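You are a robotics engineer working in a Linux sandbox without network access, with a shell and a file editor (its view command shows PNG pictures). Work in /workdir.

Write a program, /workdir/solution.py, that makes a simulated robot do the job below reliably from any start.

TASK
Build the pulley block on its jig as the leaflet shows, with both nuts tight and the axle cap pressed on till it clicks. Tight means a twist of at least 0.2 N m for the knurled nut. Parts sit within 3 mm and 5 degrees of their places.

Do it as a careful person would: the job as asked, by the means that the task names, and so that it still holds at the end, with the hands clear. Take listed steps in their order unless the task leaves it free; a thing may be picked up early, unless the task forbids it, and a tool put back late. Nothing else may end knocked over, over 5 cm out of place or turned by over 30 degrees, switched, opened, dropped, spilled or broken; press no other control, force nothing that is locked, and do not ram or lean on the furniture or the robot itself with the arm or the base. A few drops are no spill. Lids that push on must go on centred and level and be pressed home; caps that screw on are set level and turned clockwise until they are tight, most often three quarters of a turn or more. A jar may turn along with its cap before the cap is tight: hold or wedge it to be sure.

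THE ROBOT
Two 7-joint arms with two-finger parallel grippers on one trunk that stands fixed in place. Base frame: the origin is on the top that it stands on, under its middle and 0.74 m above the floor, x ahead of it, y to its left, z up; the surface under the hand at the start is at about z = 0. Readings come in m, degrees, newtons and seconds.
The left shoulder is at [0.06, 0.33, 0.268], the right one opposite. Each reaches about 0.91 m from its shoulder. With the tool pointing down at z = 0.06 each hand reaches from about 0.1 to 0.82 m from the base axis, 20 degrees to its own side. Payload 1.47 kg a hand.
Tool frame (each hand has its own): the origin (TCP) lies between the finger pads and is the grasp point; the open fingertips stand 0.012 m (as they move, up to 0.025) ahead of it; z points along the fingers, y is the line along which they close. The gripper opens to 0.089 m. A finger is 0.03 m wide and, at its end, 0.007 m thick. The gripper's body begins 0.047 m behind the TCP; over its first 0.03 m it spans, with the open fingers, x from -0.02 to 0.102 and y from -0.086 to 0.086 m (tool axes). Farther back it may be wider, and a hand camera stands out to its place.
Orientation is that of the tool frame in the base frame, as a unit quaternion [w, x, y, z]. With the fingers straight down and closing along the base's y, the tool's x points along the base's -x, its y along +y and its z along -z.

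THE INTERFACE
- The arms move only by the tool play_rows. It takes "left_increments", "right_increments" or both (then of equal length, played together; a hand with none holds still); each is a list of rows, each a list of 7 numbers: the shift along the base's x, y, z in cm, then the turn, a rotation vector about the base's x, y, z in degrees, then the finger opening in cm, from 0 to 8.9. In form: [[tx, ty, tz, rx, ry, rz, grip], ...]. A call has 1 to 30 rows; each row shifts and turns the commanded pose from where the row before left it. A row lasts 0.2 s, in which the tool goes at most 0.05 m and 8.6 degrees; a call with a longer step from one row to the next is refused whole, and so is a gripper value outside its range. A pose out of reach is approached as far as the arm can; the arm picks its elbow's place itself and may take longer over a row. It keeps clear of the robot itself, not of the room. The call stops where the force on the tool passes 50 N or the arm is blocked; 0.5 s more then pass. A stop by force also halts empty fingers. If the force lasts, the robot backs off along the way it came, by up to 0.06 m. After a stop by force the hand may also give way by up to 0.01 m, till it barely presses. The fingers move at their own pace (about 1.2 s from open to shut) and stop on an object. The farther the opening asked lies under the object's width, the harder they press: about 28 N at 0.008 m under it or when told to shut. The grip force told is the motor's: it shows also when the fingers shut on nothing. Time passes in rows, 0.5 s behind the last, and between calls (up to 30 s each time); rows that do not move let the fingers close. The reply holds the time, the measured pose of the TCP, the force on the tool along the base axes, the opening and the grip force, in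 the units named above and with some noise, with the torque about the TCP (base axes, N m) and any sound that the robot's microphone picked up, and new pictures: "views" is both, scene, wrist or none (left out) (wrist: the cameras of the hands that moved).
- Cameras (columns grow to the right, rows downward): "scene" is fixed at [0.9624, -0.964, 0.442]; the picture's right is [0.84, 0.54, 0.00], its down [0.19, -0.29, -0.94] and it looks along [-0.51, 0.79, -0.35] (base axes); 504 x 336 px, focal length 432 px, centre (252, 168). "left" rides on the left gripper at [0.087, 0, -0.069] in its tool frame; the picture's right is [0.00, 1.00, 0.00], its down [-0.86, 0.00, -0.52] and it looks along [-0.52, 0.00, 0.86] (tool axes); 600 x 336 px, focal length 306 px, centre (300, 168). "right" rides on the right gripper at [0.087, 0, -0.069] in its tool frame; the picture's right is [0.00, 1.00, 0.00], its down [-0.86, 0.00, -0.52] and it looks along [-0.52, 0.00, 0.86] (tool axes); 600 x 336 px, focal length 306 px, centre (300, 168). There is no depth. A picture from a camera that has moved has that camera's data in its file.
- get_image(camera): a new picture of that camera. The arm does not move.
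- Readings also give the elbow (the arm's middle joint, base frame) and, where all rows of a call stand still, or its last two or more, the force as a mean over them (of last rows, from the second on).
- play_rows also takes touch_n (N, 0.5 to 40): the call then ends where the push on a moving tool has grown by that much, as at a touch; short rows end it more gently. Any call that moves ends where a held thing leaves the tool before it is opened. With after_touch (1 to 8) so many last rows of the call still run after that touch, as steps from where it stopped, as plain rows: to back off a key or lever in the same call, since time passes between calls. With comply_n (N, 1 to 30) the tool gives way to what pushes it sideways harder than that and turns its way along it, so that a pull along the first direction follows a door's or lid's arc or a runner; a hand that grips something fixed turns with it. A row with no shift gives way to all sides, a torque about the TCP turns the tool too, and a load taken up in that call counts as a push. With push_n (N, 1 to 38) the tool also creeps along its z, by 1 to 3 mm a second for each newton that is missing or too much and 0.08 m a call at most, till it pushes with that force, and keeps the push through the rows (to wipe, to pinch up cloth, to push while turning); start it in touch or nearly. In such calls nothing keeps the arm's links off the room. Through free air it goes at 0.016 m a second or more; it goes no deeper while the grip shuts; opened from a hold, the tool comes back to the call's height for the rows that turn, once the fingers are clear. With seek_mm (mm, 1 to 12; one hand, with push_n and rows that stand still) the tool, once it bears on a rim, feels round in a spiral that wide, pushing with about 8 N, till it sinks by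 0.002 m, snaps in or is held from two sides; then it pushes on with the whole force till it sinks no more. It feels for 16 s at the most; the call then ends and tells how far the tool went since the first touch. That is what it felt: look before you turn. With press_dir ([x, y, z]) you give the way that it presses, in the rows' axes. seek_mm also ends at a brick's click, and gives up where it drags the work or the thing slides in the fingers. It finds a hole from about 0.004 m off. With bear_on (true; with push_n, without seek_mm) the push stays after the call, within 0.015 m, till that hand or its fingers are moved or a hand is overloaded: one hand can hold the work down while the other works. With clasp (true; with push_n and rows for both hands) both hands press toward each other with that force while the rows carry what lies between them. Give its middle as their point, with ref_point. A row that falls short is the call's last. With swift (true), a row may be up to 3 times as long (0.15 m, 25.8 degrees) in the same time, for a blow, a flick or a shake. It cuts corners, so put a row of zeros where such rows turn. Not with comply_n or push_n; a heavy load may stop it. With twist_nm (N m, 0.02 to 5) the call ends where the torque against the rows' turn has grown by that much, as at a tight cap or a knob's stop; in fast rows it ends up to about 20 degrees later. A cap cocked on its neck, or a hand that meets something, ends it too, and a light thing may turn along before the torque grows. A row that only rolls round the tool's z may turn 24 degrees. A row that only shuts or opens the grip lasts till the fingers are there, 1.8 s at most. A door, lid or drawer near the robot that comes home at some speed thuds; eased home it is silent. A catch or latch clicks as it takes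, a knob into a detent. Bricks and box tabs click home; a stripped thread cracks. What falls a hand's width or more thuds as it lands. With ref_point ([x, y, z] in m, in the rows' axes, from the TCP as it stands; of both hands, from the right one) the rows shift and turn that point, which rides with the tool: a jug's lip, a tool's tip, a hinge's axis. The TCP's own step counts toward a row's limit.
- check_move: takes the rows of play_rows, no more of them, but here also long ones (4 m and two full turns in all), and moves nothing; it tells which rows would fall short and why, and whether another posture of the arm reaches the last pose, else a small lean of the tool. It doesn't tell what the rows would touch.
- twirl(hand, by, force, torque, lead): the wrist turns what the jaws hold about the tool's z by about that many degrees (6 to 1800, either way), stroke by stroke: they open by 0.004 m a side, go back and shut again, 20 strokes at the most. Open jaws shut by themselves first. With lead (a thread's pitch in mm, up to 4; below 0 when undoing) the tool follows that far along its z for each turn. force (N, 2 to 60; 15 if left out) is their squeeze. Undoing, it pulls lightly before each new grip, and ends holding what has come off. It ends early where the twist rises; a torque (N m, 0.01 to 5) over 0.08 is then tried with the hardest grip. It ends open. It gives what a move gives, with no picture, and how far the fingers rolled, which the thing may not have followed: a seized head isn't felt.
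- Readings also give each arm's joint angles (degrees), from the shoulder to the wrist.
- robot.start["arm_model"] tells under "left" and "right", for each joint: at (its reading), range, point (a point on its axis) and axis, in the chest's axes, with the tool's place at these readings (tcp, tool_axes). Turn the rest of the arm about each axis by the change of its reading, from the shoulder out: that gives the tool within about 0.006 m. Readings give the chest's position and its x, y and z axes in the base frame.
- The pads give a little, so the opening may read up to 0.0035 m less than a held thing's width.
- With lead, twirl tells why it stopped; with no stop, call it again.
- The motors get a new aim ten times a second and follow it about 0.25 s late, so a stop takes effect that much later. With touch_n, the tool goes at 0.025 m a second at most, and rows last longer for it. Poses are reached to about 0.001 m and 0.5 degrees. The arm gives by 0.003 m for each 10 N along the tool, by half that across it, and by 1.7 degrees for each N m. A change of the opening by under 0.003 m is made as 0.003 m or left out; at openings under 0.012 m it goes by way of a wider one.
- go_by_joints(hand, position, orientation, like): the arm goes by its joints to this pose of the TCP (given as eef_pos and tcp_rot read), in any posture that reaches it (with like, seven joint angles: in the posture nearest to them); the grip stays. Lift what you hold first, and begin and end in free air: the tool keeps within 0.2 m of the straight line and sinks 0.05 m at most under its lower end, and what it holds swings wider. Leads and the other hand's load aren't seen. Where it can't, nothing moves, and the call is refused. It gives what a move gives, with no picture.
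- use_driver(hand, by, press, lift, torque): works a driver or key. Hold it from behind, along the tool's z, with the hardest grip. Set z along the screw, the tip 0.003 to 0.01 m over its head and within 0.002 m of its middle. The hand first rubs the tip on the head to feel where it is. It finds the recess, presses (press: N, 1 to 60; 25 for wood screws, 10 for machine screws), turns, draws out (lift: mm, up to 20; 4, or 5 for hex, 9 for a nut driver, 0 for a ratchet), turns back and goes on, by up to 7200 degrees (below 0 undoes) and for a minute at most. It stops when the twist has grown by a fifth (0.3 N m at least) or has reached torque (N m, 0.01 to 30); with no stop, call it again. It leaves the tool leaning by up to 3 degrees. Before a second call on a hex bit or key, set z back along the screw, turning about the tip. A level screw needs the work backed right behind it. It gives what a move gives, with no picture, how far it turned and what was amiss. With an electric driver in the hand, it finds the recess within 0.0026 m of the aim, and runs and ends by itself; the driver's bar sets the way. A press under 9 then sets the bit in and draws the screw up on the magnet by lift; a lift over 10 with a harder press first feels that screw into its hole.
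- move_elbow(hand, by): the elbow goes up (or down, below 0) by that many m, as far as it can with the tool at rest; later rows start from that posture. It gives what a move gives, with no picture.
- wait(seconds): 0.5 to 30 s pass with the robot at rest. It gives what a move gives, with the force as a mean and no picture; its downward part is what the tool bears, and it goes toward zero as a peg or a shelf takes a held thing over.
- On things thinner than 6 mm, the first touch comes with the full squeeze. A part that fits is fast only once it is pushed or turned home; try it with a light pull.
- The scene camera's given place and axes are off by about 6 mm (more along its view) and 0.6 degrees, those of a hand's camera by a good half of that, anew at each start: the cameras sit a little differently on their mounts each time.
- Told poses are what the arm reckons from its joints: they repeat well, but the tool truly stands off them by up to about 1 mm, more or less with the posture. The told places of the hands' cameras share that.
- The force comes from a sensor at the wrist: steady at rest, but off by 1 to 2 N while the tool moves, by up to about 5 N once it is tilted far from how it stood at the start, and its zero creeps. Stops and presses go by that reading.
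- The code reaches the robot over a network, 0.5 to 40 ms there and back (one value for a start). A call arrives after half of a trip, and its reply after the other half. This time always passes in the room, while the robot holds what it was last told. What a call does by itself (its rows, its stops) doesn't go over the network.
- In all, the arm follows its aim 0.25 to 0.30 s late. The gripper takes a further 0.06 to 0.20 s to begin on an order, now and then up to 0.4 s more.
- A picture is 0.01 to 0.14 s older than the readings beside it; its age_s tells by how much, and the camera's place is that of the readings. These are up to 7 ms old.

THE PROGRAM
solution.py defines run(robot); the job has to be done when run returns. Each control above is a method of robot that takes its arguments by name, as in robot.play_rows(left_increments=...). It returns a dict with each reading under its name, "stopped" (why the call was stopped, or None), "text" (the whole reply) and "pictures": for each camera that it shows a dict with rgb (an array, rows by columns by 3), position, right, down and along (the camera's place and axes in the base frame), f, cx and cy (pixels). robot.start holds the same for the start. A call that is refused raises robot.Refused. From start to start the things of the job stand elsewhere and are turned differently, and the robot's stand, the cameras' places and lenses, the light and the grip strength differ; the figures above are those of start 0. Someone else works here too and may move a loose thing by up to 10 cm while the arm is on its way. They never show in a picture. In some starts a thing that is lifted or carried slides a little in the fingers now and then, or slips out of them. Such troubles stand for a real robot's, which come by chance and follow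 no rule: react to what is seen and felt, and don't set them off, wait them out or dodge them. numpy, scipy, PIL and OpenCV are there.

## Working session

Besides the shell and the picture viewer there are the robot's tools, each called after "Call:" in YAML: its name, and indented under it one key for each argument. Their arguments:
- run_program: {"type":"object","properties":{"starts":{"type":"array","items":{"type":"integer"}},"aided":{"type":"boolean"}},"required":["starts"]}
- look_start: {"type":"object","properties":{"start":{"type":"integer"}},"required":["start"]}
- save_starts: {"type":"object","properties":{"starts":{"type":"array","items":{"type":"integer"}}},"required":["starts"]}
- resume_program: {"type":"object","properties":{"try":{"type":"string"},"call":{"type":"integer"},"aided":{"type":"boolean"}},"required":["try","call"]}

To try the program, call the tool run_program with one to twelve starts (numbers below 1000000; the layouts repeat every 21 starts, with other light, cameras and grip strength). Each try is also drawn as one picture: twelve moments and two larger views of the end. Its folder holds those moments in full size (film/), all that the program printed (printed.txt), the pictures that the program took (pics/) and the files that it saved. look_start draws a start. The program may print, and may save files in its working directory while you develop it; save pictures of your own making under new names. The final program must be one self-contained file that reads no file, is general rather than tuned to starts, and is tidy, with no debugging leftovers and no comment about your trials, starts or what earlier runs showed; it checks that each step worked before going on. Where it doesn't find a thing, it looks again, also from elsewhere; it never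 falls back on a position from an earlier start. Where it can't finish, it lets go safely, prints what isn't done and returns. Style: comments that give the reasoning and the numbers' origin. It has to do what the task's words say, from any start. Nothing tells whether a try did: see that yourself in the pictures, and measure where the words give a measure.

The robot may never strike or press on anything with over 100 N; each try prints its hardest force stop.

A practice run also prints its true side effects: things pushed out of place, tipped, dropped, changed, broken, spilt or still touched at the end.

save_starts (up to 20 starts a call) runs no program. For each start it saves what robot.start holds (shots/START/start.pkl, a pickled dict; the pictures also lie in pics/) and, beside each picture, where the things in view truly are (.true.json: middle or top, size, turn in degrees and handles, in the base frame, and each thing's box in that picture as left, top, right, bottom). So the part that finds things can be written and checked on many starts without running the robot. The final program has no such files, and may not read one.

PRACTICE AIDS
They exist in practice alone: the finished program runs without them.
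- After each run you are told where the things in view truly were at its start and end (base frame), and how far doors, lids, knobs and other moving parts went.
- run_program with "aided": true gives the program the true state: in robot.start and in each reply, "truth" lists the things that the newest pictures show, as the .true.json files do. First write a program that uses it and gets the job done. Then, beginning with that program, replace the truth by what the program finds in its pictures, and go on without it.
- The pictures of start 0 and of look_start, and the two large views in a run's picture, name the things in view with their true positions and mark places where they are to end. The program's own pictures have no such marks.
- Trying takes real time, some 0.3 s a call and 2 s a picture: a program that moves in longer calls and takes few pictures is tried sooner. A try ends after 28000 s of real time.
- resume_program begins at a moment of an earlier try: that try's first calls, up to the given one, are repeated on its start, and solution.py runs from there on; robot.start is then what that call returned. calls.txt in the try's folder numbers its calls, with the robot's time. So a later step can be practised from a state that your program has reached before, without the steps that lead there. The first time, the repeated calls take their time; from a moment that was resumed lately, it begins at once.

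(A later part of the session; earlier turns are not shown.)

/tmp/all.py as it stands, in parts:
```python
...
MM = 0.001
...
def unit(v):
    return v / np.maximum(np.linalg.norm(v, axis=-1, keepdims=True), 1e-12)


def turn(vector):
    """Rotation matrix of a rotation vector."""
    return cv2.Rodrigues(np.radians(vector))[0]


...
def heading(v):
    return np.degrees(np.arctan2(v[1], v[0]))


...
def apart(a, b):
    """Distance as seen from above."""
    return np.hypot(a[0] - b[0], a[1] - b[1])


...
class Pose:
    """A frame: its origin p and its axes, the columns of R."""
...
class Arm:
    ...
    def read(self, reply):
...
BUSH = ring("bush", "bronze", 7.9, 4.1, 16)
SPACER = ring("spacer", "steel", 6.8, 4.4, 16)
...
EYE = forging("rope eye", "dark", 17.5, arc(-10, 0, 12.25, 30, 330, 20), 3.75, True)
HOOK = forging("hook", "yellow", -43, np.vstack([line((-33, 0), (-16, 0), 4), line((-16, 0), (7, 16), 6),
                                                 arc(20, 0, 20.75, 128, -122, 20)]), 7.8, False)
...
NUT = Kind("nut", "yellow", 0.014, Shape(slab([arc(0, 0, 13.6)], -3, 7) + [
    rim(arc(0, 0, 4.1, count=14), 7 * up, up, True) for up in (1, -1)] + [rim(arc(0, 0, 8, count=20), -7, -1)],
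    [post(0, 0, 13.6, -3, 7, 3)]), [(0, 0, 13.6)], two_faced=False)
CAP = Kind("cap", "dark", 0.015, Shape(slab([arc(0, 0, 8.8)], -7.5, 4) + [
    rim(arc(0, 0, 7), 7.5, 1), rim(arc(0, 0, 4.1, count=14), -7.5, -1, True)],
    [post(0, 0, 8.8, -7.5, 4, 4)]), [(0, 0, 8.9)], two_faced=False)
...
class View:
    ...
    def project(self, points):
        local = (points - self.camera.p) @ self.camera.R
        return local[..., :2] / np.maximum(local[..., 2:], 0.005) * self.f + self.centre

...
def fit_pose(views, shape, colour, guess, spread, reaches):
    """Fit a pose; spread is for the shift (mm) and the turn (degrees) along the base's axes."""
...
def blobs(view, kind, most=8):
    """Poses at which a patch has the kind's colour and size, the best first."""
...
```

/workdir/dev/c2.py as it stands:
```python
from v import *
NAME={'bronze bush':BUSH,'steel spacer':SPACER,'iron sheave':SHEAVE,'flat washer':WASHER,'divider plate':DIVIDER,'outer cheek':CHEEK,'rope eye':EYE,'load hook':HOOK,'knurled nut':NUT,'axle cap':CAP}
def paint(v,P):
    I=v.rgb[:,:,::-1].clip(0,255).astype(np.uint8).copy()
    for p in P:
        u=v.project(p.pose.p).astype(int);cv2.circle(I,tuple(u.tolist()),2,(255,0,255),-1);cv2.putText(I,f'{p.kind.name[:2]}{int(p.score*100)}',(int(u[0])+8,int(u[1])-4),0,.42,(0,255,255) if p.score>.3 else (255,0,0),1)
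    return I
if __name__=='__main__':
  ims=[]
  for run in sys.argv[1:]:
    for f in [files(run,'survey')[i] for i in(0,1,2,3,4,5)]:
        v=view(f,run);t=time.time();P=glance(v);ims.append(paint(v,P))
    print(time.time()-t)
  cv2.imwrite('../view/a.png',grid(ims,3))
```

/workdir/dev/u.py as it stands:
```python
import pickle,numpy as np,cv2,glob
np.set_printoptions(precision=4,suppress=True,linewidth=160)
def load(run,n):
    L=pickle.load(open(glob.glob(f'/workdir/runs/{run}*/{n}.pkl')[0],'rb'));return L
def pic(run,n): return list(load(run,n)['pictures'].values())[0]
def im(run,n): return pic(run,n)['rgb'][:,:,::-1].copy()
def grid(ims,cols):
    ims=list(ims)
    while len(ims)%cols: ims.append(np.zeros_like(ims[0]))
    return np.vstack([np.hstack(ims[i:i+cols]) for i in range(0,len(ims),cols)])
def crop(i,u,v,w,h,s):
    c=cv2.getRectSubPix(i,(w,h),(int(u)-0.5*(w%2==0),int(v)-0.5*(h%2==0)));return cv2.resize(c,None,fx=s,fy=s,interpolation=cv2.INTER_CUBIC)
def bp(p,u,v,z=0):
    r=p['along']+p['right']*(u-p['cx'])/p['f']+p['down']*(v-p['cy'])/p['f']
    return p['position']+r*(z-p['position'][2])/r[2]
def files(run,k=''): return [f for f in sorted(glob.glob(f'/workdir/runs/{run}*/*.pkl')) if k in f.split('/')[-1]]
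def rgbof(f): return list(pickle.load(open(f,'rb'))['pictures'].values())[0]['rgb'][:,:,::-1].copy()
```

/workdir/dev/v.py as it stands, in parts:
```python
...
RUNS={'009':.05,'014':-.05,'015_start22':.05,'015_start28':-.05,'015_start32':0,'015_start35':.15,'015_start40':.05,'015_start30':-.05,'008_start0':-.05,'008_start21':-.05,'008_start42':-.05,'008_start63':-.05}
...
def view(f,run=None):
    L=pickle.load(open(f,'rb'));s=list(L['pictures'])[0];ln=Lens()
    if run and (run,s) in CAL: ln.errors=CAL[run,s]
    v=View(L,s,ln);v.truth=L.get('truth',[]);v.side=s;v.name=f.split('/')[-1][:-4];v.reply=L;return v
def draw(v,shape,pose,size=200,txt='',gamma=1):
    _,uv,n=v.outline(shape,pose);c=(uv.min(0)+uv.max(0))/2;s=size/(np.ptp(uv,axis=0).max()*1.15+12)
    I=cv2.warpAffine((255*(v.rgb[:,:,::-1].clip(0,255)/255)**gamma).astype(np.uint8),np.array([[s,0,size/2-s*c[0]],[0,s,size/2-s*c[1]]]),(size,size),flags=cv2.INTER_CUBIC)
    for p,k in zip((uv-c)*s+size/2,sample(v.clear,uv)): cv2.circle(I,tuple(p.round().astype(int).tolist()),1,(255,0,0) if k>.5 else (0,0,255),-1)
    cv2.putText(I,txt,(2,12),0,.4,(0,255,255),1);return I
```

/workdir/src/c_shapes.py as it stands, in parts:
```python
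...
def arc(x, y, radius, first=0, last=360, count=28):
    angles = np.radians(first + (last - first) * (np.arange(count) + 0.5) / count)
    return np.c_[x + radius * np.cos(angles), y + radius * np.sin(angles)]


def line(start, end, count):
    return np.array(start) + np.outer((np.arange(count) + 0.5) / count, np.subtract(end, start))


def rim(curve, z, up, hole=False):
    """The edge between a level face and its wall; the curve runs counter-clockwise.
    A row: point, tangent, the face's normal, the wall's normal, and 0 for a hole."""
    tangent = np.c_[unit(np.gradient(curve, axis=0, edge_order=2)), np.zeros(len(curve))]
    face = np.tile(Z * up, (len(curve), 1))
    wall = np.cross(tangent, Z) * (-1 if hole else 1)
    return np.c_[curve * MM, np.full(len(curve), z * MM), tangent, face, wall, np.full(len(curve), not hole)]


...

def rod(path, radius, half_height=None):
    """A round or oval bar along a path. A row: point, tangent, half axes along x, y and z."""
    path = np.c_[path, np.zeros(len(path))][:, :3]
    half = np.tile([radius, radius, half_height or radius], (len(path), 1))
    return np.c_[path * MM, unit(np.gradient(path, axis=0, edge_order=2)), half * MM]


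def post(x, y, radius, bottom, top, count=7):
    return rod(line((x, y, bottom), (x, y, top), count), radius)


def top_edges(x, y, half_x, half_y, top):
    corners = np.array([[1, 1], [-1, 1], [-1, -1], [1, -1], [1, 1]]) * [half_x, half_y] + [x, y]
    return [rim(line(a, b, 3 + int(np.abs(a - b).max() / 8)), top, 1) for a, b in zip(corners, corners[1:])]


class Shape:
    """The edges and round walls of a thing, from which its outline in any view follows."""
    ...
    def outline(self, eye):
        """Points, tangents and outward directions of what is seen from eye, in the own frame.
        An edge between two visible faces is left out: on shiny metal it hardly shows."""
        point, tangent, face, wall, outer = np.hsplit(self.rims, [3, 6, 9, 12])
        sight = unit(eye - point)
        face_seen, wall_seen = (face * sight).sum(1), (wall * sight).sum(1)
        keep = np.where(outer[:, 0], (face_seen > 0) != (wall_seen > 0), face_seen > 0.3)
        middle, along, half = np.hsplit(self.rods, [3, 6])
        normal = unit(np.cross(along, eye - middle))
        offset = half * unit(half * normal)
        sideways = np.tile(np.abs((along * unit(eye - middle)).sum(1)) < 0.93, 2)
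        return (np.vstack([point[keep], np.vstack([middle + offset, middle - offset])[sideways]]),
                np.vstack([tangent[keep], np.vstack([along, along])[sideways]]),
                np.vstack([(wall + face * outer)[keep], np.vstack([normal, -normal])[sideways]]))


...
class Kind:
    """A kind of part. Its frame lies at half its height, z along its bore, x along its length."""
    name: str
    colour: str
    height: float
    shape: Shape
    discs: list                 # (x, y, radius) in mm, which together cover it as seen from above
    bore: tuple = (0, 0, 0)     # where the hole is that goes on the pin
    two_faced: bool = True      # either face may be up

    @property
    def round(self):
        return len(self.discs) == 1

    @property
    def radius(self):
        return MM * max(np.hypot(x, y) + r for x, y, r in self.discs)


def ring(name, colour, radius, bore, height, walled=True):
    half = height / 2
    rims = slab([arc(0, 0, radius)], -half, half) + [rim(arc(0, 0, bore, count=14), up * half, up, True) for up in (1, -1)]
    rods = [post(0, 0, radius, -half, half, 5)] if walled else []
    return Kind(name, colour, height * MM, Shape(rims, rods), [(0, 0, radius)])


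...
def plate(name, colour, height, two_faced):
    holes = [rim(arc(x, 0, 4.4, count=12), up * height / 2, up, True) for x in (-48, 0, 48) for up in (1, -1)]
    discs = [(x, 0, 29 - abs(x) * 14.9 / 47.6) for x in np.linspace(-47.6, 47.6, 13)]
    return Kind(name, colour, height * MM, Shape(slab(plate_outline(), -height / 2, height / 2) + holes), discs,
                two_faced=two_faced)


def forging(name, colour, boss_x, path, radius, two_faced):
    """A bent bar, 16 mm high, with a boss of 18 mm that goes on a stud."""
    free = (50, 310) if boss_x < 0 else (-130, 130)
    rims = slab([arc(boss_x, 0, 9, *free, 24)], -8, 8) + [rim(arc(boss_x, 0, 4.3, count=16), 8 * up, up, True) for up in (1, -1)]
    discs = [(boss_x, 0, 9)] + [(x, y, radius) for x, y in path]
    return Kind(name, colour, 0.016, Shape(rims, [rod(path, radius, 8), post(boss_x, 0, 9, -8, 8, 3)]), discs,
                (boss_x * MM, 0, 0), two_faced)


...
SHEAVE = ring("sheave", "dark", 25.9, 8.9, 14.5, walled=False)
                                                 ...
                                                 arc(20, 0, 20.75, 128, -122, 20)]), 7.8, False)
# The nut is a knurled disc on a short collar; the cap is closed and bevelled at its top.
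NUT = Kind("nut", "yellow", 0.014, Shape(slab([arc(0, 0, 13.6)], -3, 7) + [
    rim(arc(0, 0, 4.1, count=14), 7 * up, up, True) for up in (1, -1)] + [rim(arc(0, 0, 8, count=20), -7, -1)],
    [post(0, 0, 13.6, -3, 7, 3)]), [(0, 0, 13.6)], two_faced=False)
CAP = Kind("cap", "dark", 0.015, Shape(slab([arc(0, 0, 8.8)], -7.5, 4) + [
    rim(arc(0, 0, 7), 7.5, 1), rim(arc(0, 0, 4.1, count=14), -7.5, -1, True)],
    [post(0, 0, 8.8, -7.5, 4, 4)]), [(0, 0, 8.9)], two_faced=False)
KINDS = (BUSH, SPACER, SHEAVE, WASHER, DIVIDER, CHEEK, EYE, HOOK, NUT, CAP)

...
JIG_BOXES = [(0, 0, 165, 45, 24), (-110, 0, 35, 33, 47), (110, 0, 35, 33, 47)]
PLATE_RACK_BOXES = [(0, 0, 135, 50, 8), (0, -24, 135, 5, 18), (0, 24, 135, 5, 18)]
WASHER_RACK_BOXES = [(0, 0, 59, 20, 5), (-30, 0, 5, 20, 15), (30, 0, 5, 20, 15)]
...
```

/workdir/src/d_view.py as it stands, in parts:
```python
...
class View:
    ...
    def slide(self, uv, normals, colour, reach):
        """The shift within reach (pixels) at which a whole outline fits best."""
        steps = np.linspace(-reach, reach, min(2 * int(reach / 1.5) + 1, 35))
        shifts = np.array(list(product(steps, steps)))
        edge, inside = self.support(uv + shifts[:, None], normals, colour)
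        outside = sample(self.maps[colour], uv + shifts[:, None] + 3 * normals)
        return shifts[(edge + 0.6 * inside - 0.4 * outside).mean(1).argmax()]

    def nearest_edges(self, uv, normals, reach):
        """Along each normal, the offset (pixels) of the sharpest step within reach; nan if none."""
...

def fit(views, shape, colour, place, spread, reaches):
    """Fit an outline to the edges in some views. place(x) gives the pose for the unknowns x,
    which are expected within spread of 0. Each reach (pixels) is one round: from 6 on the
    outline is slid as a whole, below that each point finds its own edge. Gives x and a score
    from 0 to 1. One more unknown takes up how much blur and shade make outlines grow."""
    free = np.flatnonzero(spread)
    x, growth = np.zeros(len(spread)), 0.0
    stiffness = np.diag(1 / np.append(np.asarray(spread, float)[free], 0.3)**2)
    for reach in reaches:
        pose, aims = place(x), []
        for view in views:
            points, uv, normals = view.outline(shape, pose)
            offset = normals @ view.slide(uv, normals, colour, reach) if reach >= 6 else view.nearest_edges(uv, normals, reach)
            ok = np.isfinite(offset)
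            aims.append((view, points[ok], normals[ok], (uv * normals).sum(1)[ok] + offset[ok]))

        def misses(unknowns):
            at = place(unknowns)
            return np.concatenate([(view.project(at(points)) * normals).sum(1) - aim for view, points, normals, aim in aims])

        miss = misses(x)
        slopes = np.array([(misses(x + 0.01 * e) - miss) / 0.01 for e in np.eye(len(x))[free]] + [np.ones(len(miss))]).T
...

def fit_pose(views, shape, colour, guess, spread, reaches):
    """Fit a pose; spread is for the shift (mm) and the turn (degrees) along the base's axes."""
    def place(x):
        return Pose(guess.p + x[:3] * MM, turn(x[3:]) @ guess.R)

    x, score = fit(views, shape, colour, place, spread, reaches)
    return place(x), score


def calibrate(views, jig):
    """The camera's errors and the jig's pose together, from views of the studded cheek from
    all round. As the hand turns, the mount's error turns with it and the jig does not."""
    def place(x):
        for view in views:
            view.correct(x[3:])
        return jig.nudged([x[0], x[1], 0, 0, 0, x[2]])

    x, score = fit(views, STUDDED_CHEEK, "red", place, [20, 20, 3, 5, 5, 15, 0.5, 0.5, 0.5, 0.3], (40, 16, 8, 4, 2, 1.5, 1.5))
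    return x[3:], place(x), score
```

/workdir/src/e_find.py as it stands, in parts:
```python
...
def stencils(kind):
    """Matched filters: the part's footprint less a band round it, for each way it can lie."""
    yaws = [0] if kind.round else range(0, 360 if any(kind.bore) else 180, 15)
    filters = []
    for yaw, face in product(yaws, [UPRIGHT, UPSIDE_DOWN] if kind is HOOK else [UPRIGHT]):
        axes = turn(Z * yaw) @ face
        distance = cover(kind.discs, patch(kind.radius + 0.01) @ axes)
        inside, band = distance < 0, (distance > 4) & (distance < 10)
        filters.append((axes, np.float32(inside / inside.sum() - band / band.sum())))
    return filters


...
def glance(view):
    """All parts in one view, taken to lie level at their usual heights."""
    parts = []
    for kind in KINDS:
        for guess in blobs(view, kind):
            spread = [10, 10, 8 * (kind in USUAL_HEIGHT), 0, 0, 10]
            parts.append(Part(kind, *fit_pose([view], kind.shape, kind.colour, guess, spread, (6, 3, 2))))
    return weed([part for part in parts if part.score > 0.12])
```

```bash
cd /workdir/dev && cat > c4.py <<'E'
from v import *
from c2 import NAME
ims=[]
for run,keys in(('015_start22',('hook','eye')),('015_start32',('hook','eye')),('008_start42',('nut0_look','nut0_shut','cap_look','cap_shut'))):
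  for key in keys:
    V=[view(f,run) for f in files(run,key)];k={'hoo':HOOK,'eye':EYE,'nut':NUT,'cap':CAP}[key[:3]]
    g=min(blobs(V[-1],k,3),key=lambda b:apart(b.p,V[-1].tool.p))
    P,s=fit_pose(V,k.shape,k.colour,g,[10,10,0,0,0,10],(8,4,3,2))
    t=min([t for t in V[-1].truth if NAME.get(t['name']) is k],key=lambda t:apart(t['centre'],P.p))
    print(key,P.p,heading(P.R[:,0]),s,t['centre'],t['yaw'])
    for v in V: ims.append(draw(v,k.shape,P,400,gamma=.6))
cv2.imwrite('../view/a.png',grid(ims,4))
E
python c4.py
```

```text
hook [ 0.502 -0.382  0.008] 62.9459489669544 0.4121590686506452 [0.499, -0.382, 0.008] 67.0
eye [ 0.592 -0.122  0.008] 71.51085797388887 0.4416939586971337 [0.592, -0.123, 0.008] 71.0
hook [ 0.527 -0.454  0.008] -88.7272018366297 0.47553571986526866 [0.53, -0.453, 0.008] -86.0
eye [ 0.447 -0.356  0.008] 1.1518236419265642 0.40071424217861057 [0.447, -0.356, 0.008] 2.0Traceback (most recent call last):
  File "/workdir/dev/c4.py", line 9, in <module>
    t=min([t for t in V[-1].truth if NAME.get(t['name']) is k],key=lambda t:apart(t['centre'],P.p))
ValueError: min() iterable argument is empty
```

View /workdir/view/a.png

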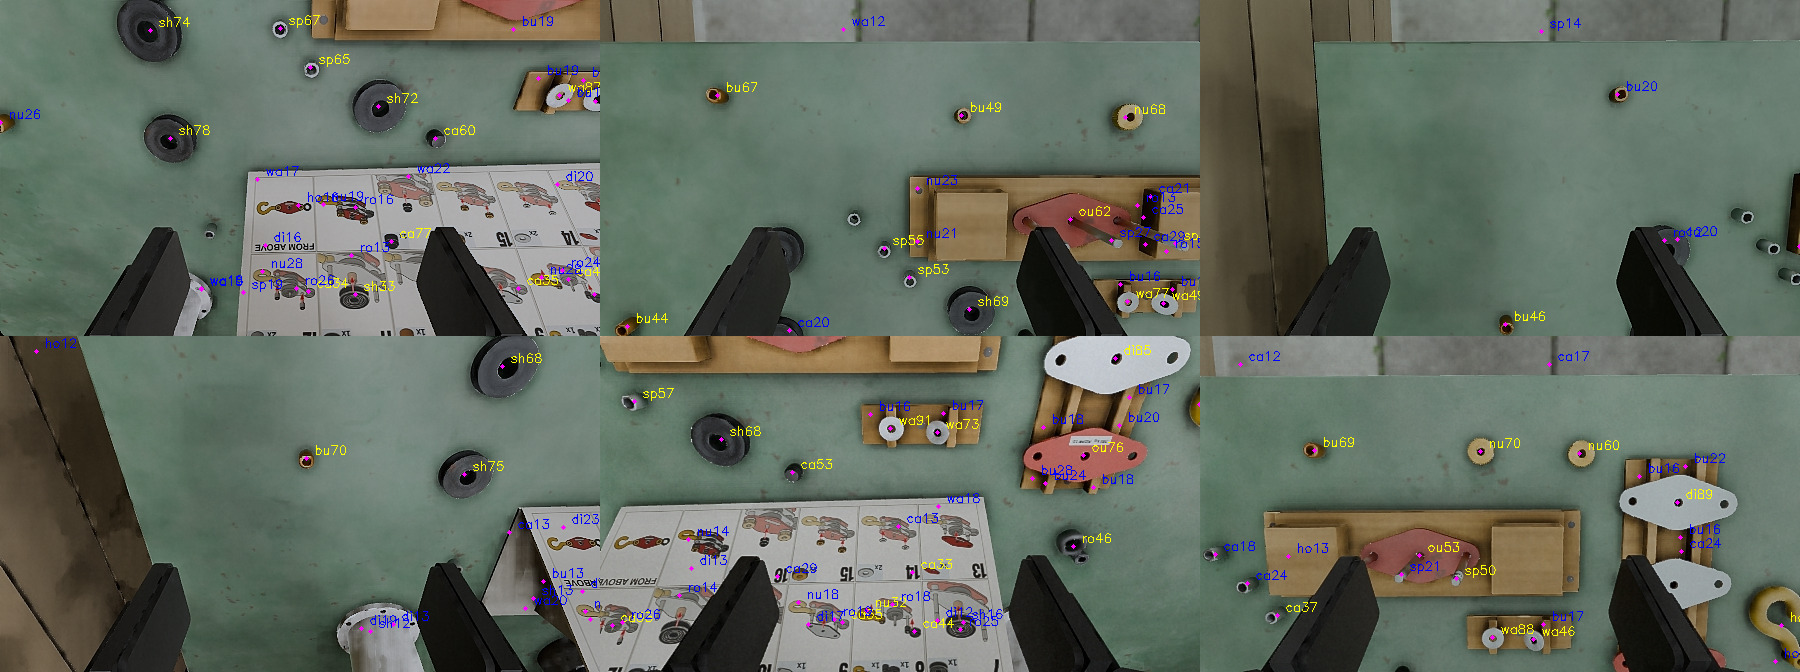

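```bash
cd /workdir/dev && sed -i "s/key=lambda t:apart(t\['centre'\],P.p))/key=lambda t:apart(t['centre'],P.p),default=dict(centre=0,yaw=0))/" c4.py && python c4.py
```

```text
hook [ 0.502 -0.382  0.008] 62.9459489669544 0.4121590686506452 [0.499, -0.382, 0.008] 67.0
eye [ 0.592 -0.122  0.008] 71.51085797388887 0.4416939586971337 [0.592, -0.123, 0.008] 71.0
hook [ 0.527 -0.454  0.008] -88.7272018366297 0.47553571986526866 [0.53, -0.453, 0.008] -86.0
eye [ 0.447 -0.356  0.008] 1.1518236419265642 0.40071424217861057 [0.447, -0.356, 0.008] 2.0
nut0_look [0.48  0.246 0.007] 0.00281563356721673 0.5518462558228304 0 0
nut0_shut [0.481 0.245 0.007] -0.03696563935194335 0.39498803875486066 0 0
cap_look [0.626 0.165 0.007] 0.010469554856500593 0.430621746183266 0 0
cap_shut [0.626 0.165 0.007] 0.001325871828328621 0.31084377672603586 0 0
```

View /workdir/view/a.png

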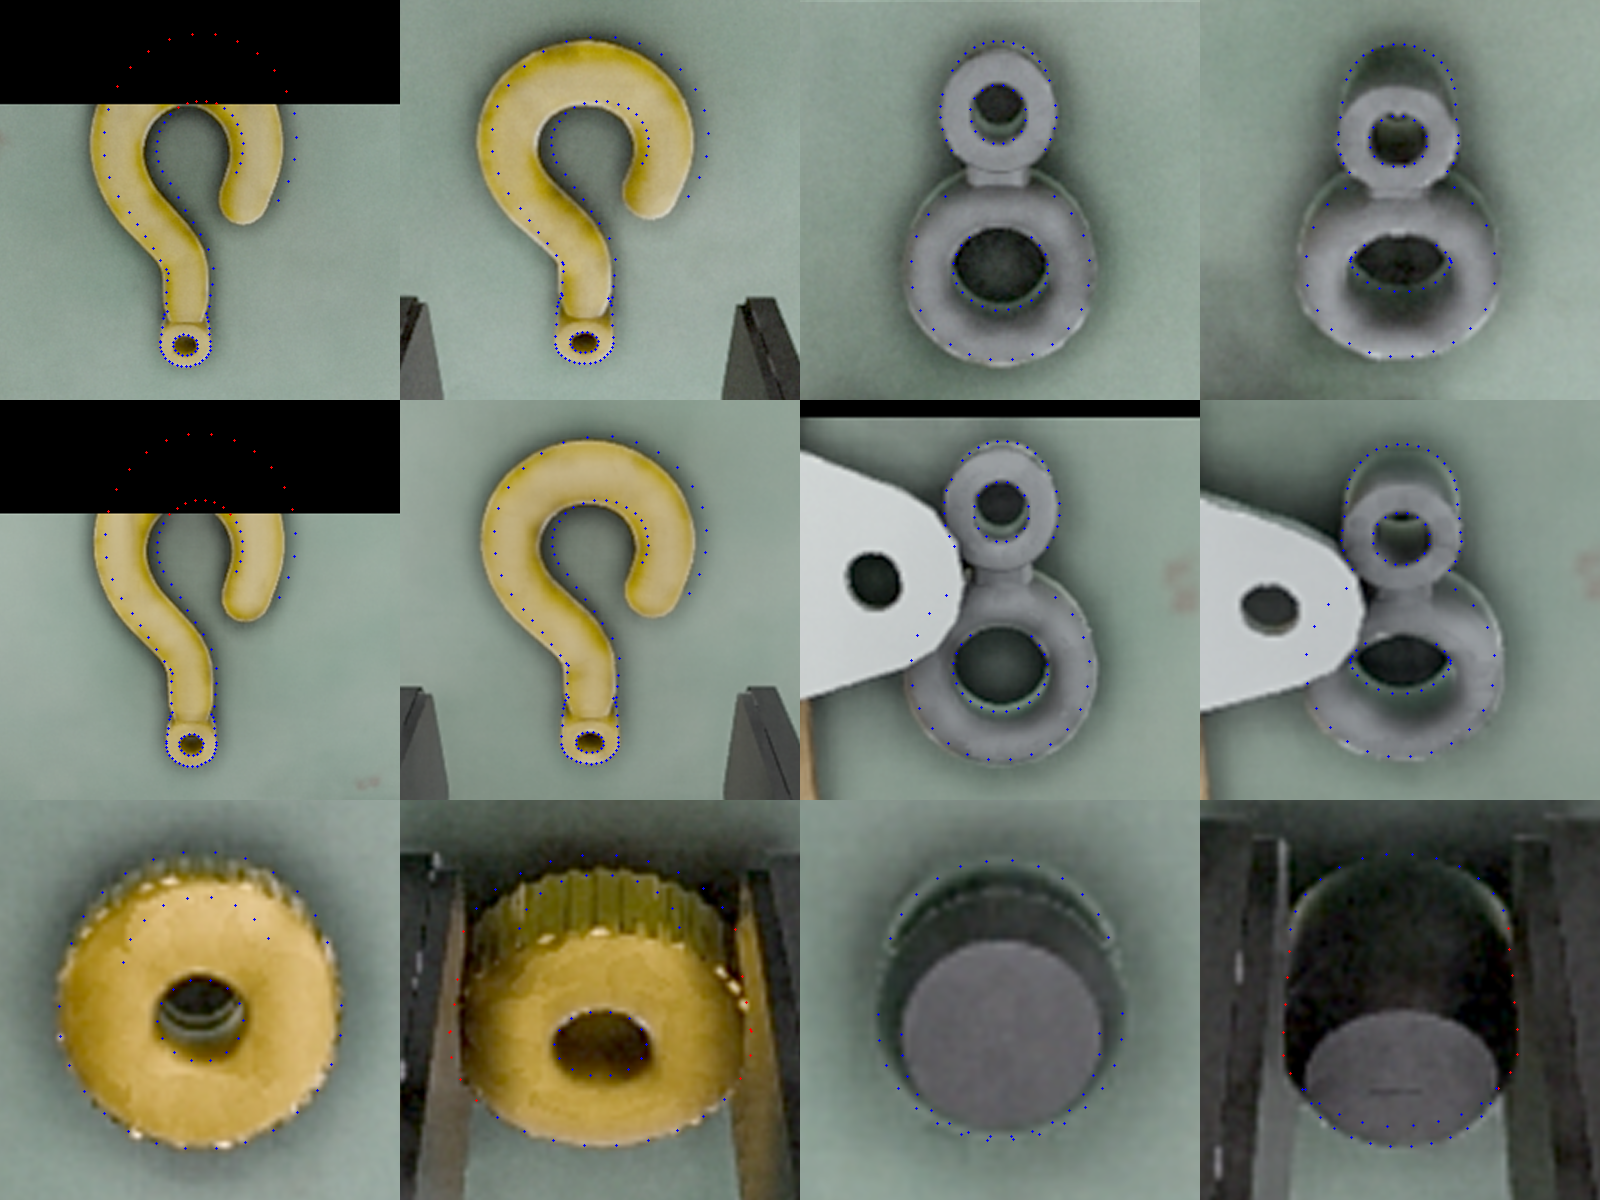

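```bash
cd /workdir/dev && cat > t.py <<'E'
from v import *
ims=[]
for f in files('014'):
    if 'survey' in f or 'cal_' in f: continue
    v=view(f,'014')
    c=v.tool.p.copy();c[2]=.008
    if 'tipped' in f or 'shut' in f: c=v.tool([-.008,0,.018])
    u=v.project(c)
    I=(255*(v.rgb[:,:,::-1].clip(0,255)/255)**.6).astype(np.uint8)
    if 'look' in f and int(f.split('/')[-1][:3])>0:
        k={'bus':BUSH,'spa':SPACER,'cap':CAP,'nut':NUT}[v.name[4:7]];B=blobs(v,k,3)
        if B: u=v.project(min(B,key=lambda b:apart(b.p,c)).p)
    I=crop(I,u[0],u[1],90,90,2);cv2.putText(I,v.name,(2,12),0,.4,(0,255,255),1);ims.append(I)
cv2.imwrite('../view/a.png',grid(ims,10))
E
python t.py
```

```text
(no output)
```

View /workdir/view/a.png

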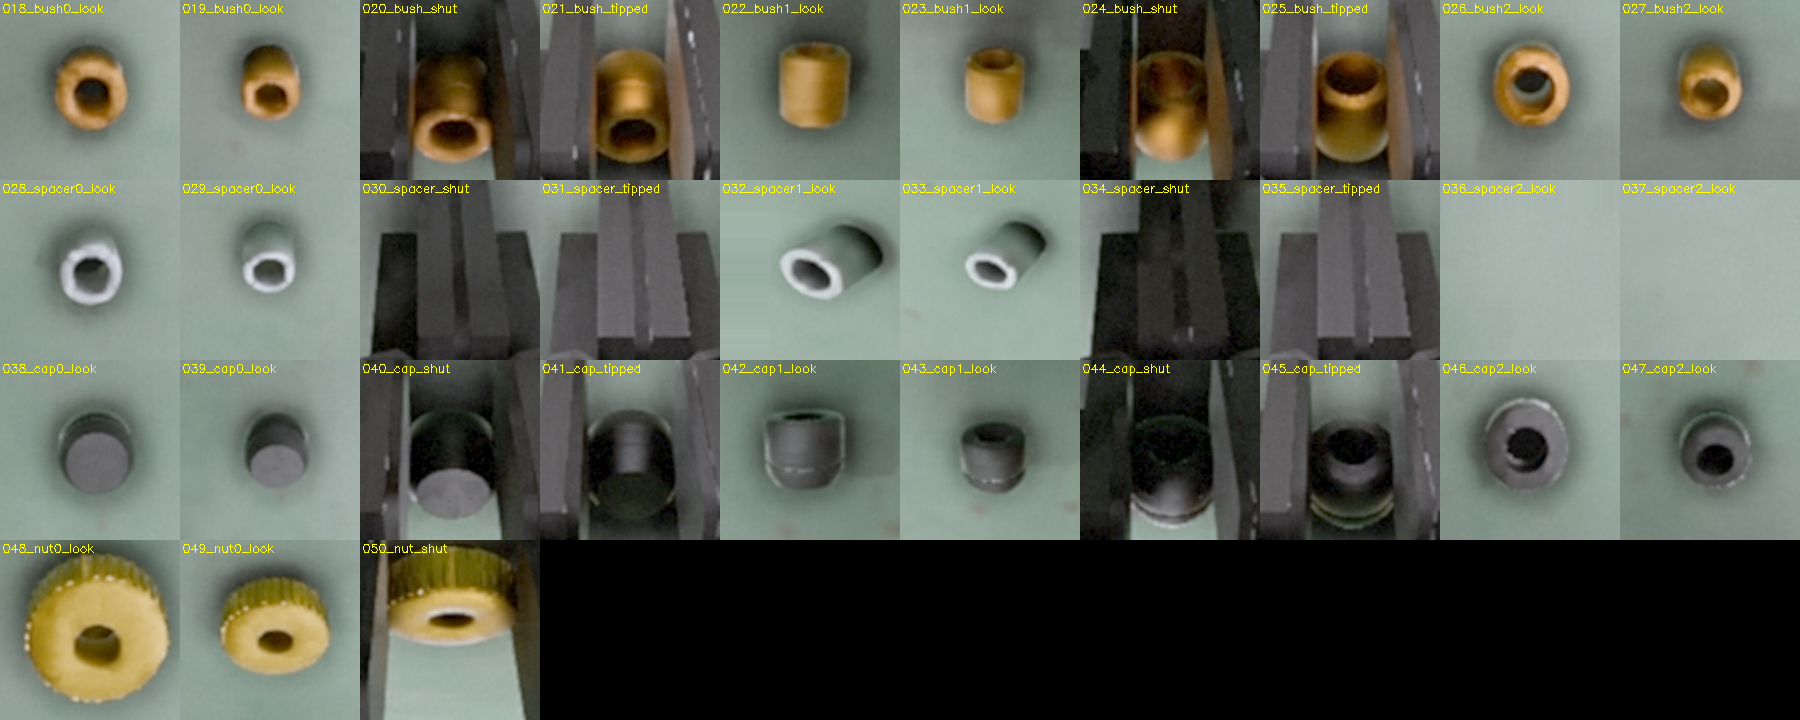

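```bash
cd /workdir && python - <<'E'
import re
s=open('src/c_shapes.py').read()
old=s[s.index('def rim('):s.index('def rod(')]
new='''def rim(curve, z, up, outer=True, crisp=False, hole=False):
    """The edge between a level face and its wall; the curve runs counter-clockwise. An outer
    edge shows where it bounds the thing, a crisp one wherever its face is in view.
    A row: point, tangent, the face's normal, the wall's normal, outer, crisp."""
    tangent = np.c_[unit(np.gradient(curve, axis=0, edge_order=2)), np.zeros(len(curve))]
    wall = np.cross(tangent, Z) * (-1 if hole else 1)
    each = np.ones((len(curve), 1))
    return np.c_[curve * MM, each * z * MM, tangent, each * Z * up, wall, each * [outer, crisp]]


def slab(curves, bottom, top, crisp=False):
    return [rim(curve, z, up, crisp=crisp) for curve in curves for z, up in ((bottom, -1), (top, 1))]


def bore(x, radius, half_height):
    return [rim(arc(x, 0, radius, count=14), up * half_height, up, False, True, True) for up in (-1, 1)]


'''
s=s.replace(old,new)
s=s.replace('''        """Points, tangents and outward directions of what is seen from eye, in the own frame.
        An edge between two visible faces is left out: on shiny metal it hardly shows."""
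        point, tangent, face, wall, outer = np.hsplit(self.rims, [3, 6, 9, 12])''','''        """Points, tangents and outward directions of what is seen from eye, in the own frame."""
        point, tangent, face, wall, outer, crisp = np.hsplit(self.rims, [3, 6, 9, 12, 13])''')
s=s.replace('''keep = np.where(outer[:, 0], (face_seen > 0) != (wall_seen > 0), face_seen > 0.3)''','''keep = outer[:, 0] * (face_seen * wall_seen < 0) + crisp[:, 0] * (face_seen > 0.3) > 0''')
old=s[s.index('def ring('):s.index('PITCH =')]
s=s.replace(old,'''def ring(name, colour, radius, hole, height, walled=True):
    half = height / 2
    shape = Shape(slab([arc(0, 0, radius)], -half, half, crisp=walled) + bore(0, hole, half),
                  [post(0, 0, radius, -half, half, 5)] if walled else [])
    return Kind(name, colour, height * MM, shape, [(0, 0, radius)])


''')
s=s.replace('''    holes = [rim(arc(x, 0, 4.4, count=12), up * height / 2, up, True) for x in (-48, 0, 48) for up in (1, -1)]
''','''    holes = [edge for x in (-48, 0, 48) for edge in bore(x, 4.4, height / 2)]
''')
s=s.replace('''-8, 8) + [rim(arc(boss_x, 0, 4.3, count=16), 8 * up, up, True) for up in (1, -1)]''','''-8, 8, crisp=True) + bore(boss_x, 4.3, 8)''')
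old=s[s.index('NUT = '):s.index('KINDS =')]
s=s.replace(old,'''NUT = Kind("nut", "yellow", 0.014, Shape(
    slab([arc(0, 0, 13.6)], -3, 7, crisp=True) + bore(0, 4.1, 7) + [rim(arc(0, 0, 8), -7, -1, False, True)],
    [post(0, 0, 13.6, -3, 7, 3)]), [(0, 0, 13.6)], two_faced=False)
CAP = Kind("cap", "dark", 0.015, Shape(
    slab([arc(0, 0, 8.8)], -7.5, 4) + bore(0, 4.1, 7.5)[:1] + [rim(arc(0, 0, 7), 7.5, 1, crisp=True)],
    [post(0, 0, 8.8, -7.5, 4, 4)]), [(0, 0, 8.9)], two_faced=False)
''')
s=s.replace("    bore: tuple = (0, 0, 0)     # where the hole is that goes on the pin","    hole: tuple = (0, 0, 0)     # where the bore is that goes on the pin")
open('src/c_shapes.py','w').write(s)
s=open('src/e_find.py').read().replace('kind.bore','kind.hole');open('src/e_find.py','w').write(s)
s=open('src/d_view.py').read()
s=s.replace('def fit(views, shape, colour, place, spread, reaches):','def fit(views, shape, colour, place, spread, slides, reaches):')
s=s.replace('''Each reach (pixels) is one round: from 6 on the
    outline is slid as a whole, below that each point finds its own edge. Gives x and a score
    from 0 to 1. One more unknown takes up how much blur and shade make outlines grow."""''','''It goes in rounds, each with its reach in pixels:
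    first the outline slides as a whole, then each point finds its own edge. Gives x and a
    score from 0 to 1. One more unknown takes up how much blur and shade make outlines grow."""''')
s=s.replace('    for reach in reaches:\n','    for done, reach in enumerate(slides + reaches):\n')
s=s.replace('''            offset = normals @ view.slide(uv, normals, colour, reach) if reach >= 6 else view.nearest_edges(uv, normals, reach)
''','''            if done < len(slides):
                offset = normals @ view.slide(uv, normals, colour, reach)
            else:
                offset = view.nearest_edges(uv, normals, reach)
''')
s=s.replace('guess, spread, reaches):','guess, spread, slides, reaches):').replace('place, spread, reaches)\n    return place','place, spread, slides, reaches)\n    return place').replace('(40, 16, 8, 4, 2, 1.5, 1.5)','(40, 16, 8), (4, 2, 1.5, 1.5)')
open('src/d_view.py','w').write(s)
s=open('src/e_find.py').read().replace('(6, 3, 2)','(6,), (3, 2)');open('src/e_find.py','w').write(s)
E
cd dev && cat > c5.py <<'E'
from v import *
from c2 import NAME
def mk(name,p):
    if name=='hook':
        a,bx,by,cx,r,a0,a1,w,h=p
        path=np.vstack([line((-33, 0), (a, 0), 4), line((a, 0), (bx, by), 6),arc(cx, 0, r, a0*10, a1*10, 20)])
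        return Shape(slab([arc(-43,0,9,50,310,24)],-8,8,True)+bore(-43,4.3,8),[rod(path,w,h),post(-43,0,9,-8,8,3)])
    if name=='eye':
        cx,r,w,h,br,hr=p
        return Shape(slab([arc(17.5,0,br,-130,130,24)],-8,8,True)+bore(17.5,hr,8),[rod(arc(cx,0,r,40,320,20),w,h),post(17.5,0,br,-8,8,3)])
    if name=='nut':
        r,b,t,hr=p
        return Shape(slab([arc(0,0,r)],b,t,True)+bore(0,hr,7),[post(0,0,r,b,t,3)])
    if name=='cap':
        r,t,rt,hr=p
        return Shape(slab([arc(0,0,r)],-7.5,t)+bore(0,hr,7.5)[:1]+[rim(arc(0,0,rt),7.5,1,crisp=True)],[post(0,0,r,-7.5,t,4)])
    r,hr,h=p
    return ring('','',r,hr,h,name!='sheave').shape
P0=dict(hook=[-16,7,16,20,20.75,12.8,-12.2,7.8,8],eye=[-10,12.25,4.2,7,9,4.3],nut=[13.6,-3,7,4.1],cap=[8.8,4,7,4.1],bush=[7.9,4.1,16],spacer=[6.8,4.4,16],sheave=[25.9,8.9,14.5])
K=dict(hook=HOOK,eye=EYE,nut=NUT,cap=CAP,bush=BUSH,spacer=SPACER,sheave=SHEAVE)
ims=[]
for name in sys.argv[1:]:
    k=K[name];S=[]
    for run in RUNS:
        F=[f for f in files(run,name) if ('look' in f or ('shut' in f and run[:3]=='008')) and 'fell' not in f and not (run=='014' and name+'0' not in f)]
        if run=='009':continue
        for f in F[:2 if run[:3]!='008' else 4]:
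            v=view(f,run);B=blobs(v,k,3)
            if not B: continue
            g=min(B,key=lambda b:apart(b.p,v.tool.p))
            if apart(g.p,v.tool.p)>.07:continue
            P,s=fit_pose([v],k.shape,k.colour,g,[10,10,0,0,0,10],(12,),(10,6,4,2) if name=='hook' else (4,2))
            if s>.25:S.append((v,P))
    def ev(p,keep=False):
        sh=mk(name,p);R=[fit_pose([v],sh,k.colour,P,[3,3,0,0,0,3*(not k.round)],(),(2,1.5)) for v,P in S]
        if keep: S[:]=[(v,r[0]) for (v,_),r in zip(S,R)]
        return np.mean([r[1] for r in R])
    p=np.array(P0[name],float);best=ev(p,True);print(name,len(S),best)
    for st in(1,.5,.25,.12):
        for i in range(len(p)):
            for d in(st,-st):
                while True:
                    q=p.copy();q[i]+=d;s=ev(q)
                    if s>best+.001:p=q;best=ev(p,True)
                    else:break
    print(p,best,flush=True)
    for v,P in S[:2]+S[-2:]:ims.append(draw(v,mk(name,p),P,300,gamma=.6))
cv2.imwrite(f'../view/{sys.argv[1]}.png',grid(ims,4))
E
export OMP_NUM_THREADS=1; python -c "import v"; (python c5.py hook eye cap > /tmp/o1 &  sleep 2; python c5.py nut bush spacer sheave >/tmp/o2; wait); cat /tmp/o1 /tmp/o2
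```

```text
hook 10 0.6353294167779776
[-14.5    4.75  16.    18.88  20.75  12.05  -8.2    7.8    7.5 ] 0.7804611740532826
eye 14 0.41556016483966823
[-9.25 12.37  4.2   9.01  8.75  4.55] 0.5167210589935874
cap 10 0.461784347635276
[8.3  4.25 7.   4.1 ] 0.5091359206887145
nut 18 0.5167237142374443
[13.48 -0.99  7.    4.35] 0.6434845812531813
bush 21 0.5604620026134748
[ 7.78  4.35 14.5 ] 0.6171665045719921
spacer 19 0.6425989989686929
[ 6.8  4.4 15.5] 0.649688217616915
sheave 14 0.45699265519574234
[25.9   8.77 13.  ] 0.5610170460698861
```

```bash
cd /workdir/view && python -c "
import cv2,numpy as np
a=cv2.imread('hook.png');b=cv2.imread('nut.png');a=np.vstack([a,np.zeros((300,1200,3),np.uint8)]);cv2.imwrite('a.png',cv2.resize(np.hstack([a,b]),None,fx=.8,fy=.8,interpolation=cv2.INTER_AREA))"
```

```text
(no output)
```

View /workdir/view/a.png

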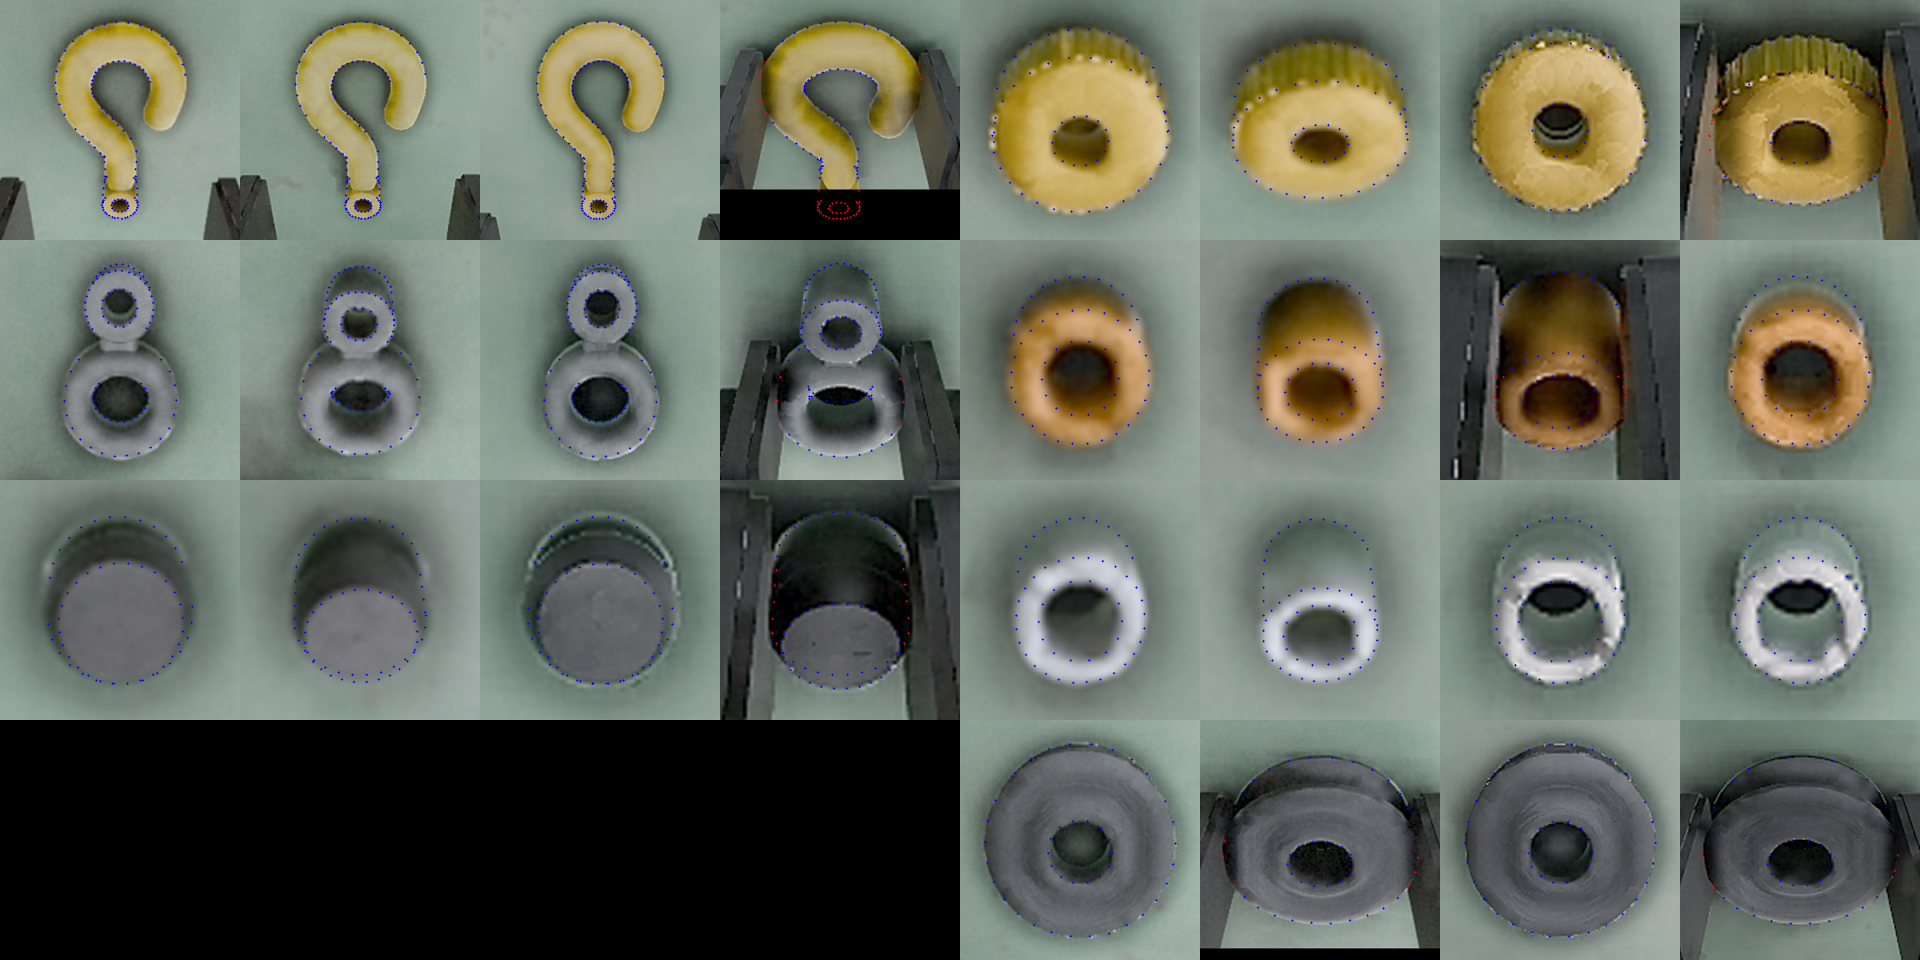

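```bash
cd /workdir && python - <<'E'
s=open('src/c_shapes.py').read()
old=s[s.index('def ring('):s.index('PITCH =')]
s=s.replace(old,'''def ring(name, colour, radius, hole, height, rim_height, walled):
    half = rim_height / 2
    shape = Shape(slab([arc(0, 0, radius)], -half, half, crisp=height > 5) + bore(0, hole, height / 2),
                  [post(0, 0, radius, -half, half, 5)] if walled else [])
    return Kind(name, colour, height * MM, shape, [(0, 0, radius)])


''')
old=s[s.index('BUSH = '):s.index('# The nut is')]
s=s.replace(old,'''BUSH = ring("bush", "bronze", 7.8, 4.3, 16, 15, True)
SPACER = ring("spacer", "steel", 6.8, 4.4, 16, 15.6, True)
SHEAVE = ring("sheave", "dark", 25.9, 8.8, 14.4, 13, False)
WASHER = ring("washer", "steel", 12, 4.3, 1.6, 1.6, False)
DIVIDER = plate("divider", "white", 3, True)
CHEEK = plate("outer cheek", "red", 4, False)
EYE = forging("rope eye", "dark", 17.5, arc(-9.4, 0, 12.4, 40, 320, 20), 4.2, True)
HOOK = forging("hook", "yellow", -43, np.vstack([line((-33, 0), (-14.5, 0), 4), line((-14.5, 0), (4.8, 16), 6),
                                                 arc(18.9, 0, 20.75, 126, -112, 20)]), 7.8, False)
''')
s=s.replace('arc(boss_x, 0, 9, *free','arc(boss_x, 0, 8.8, *free').replace('post(boss_x, 0, 9,','post(boss_x, 0, 8.8,').replace('bore(boss_x, 4.3, 8)','bore(boss_x, 4.5, 8)')
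s=s.replace('slab([arc(0, 0, 13.6)], -3, 7, crisp=True) + bore(0, 4.1, 7)','slab([arc(0, 0, 13.5)], -1, 7, crisp=True) + bore(0, 4.3, 7)').replace('post(0, 0, 13.6, -3, 7, 3)]), [(0, 0, 13.6)]','post(0, 0, 13.5, -1, 7, 3)]), [(0, 0, 13.5)]')
s=s.replace('slab([arc(0, 0, 8.8)], -7.5, 4)','slab([arc(0, 0, 8.6)], -7.5, 4)').replace('post(0, 0, 8.8, -7.5','post(0, 0, 8.6, -7.5')
open('src/c_shapes.py','w').write(s)
E
cd dev && cat > t.py <<'E'
from v import *
K=dict(hook=HOOK,eye=EYE,nut=NUT,cap=CAP,bush=BUSH,spacer=SPACER,sheave=SHEAVE)
for name,k in K.items():
    o=[]
    for run in RUNS:
        if run=='009':continue
        F=[f for f in files(run,name) if ('look' in f or ('shut' in f and run[:3]=='008')) and 'fell' not in f and not (run=='014' and name+'0' not in f)]
        for a,b in zip(F[::2],F[1::2]):
            V=[view(a,run),view(b,run)];v=V[0 if run[:3]=='008' else 1];B=blobs(v,k,3)
            if not B: continue
            g=min(B,key=lambda b:apart(b.p,V[1].tool.p))
            if apart(g.p,V[1].tool.p)>.04 or V[1].width<.01:continue
            P,s=fit_pose(V,k.shape,k.colour,g,[10,10,10,0,0,10],(16,6),(10,6,4,2) if name=='hook' else (3,2,1.5))
            o.append(f'{(P.p[2]-k.height/2)*1e3:.1f}/{s*100:.0f}')
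    print(name,*o)
E
python t.py
```

```text
hook -0.3/74 0.2/74 0.2/77 0.2/72 0.1/77 0.1/74 -2.7/5 -6.6/5 0.6/56
eye -0.9/52 0.1/47 -0.0/52 0.3/48 -0.1/44 -0.4/36 -0.7/46
nut -1.1/67 -0.2/62 -1.2/60 -1.0/55 -1.3/61 -1.0/58 -0.3/61 0.2/59 -0.3/61
cap -0.2/54 -0.0/45 0.4/44 0.4/44 -0.0/40
bush -0.5/60 0.8/58 0.1/63 0.4/67 0.0/62 -1.3/63 -0.2/64 0.2/65 0.3/49 0.7/57 0.1/42 -0.8/50 0.1/56 0.3/49 0.5/57 0.5/52 1.1/48 0.4/54
spacer 0.1/66 -0.9/72 0.5/71 -0.9/67 -0.1/69 -1.0/67 -0.1/51 0.6/56 0.2/59 -0.0/53 0.7/56 -0.7/59 0.5/59 -0.7/47 -0.0/61 0.8/53 0.7/50
sheave -0.2/44 0.3/39 -0.0/49 -0.2/57 -0.4/45 0.6/42 -0.5/50 0.3/44 0.1/48 0.2/50 0.4/49
```

```bash
cd /workdir && sed -i 's/slab(\[arc(0, 0, 13.5)\], -1, 7, crisp=True) + bore(0, 4.3, 7)/slab([arc(0, 0, 13.5)], -1.5, 6.5, crisp=True) + bore(0, 4.3, 6.5)/; s/post(0, 0, 13.5, -1, 7, 3)/post(0, 0, 13.5, -1.5, 6.5, 3)/' src/c_shapes.py && cd dev && cat > t.py <<'E'
from v import *
ims=[]
for run,f in(('015_start32','washer_look'),('015_start40','washer_look'),('015_start22','outer_look')):
    for x in files(run,f)[1::2][:2]: ims.append(view(x,run))
ims.append(view(files('008_start63','pl2_look')[0],'008_start63'))
o=[]
for v,jy in zip(ims,(0,0,.05,.05,.05,-.05)):
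    I=cv2.resize(v.rgb[:,:,::-1].clip(0,255).astype(np.uint8),None,fx=1.5,fy=1.5,interpolation=cv2.INTER_CUBIC)
    for B,P in((WASHER_RACK_BOXES,Pose(np.array([.383,jy-.105,0]),turn(Z*90))),(PLATE_RACK_BOXES,Pose(np.array([.45,jy-.27,0]),turn(Z*0))),(JIG_BOXES,Pose(np.array([.48,jy,0]),turn(Z*90)))):
        for b in B:
            for p in v.project(P(np.vstack(top_edges(*b))[:,:3])): cv2.circle(I,tuple(((p+.5)*1.5-.5).round().astype(int).tolist()),1,(255,0,0),-1)
    o.append(I)
cv2.imwrite('../view/a.png',grid(o,2))
E
python t.py
```

```text
(no output)
```

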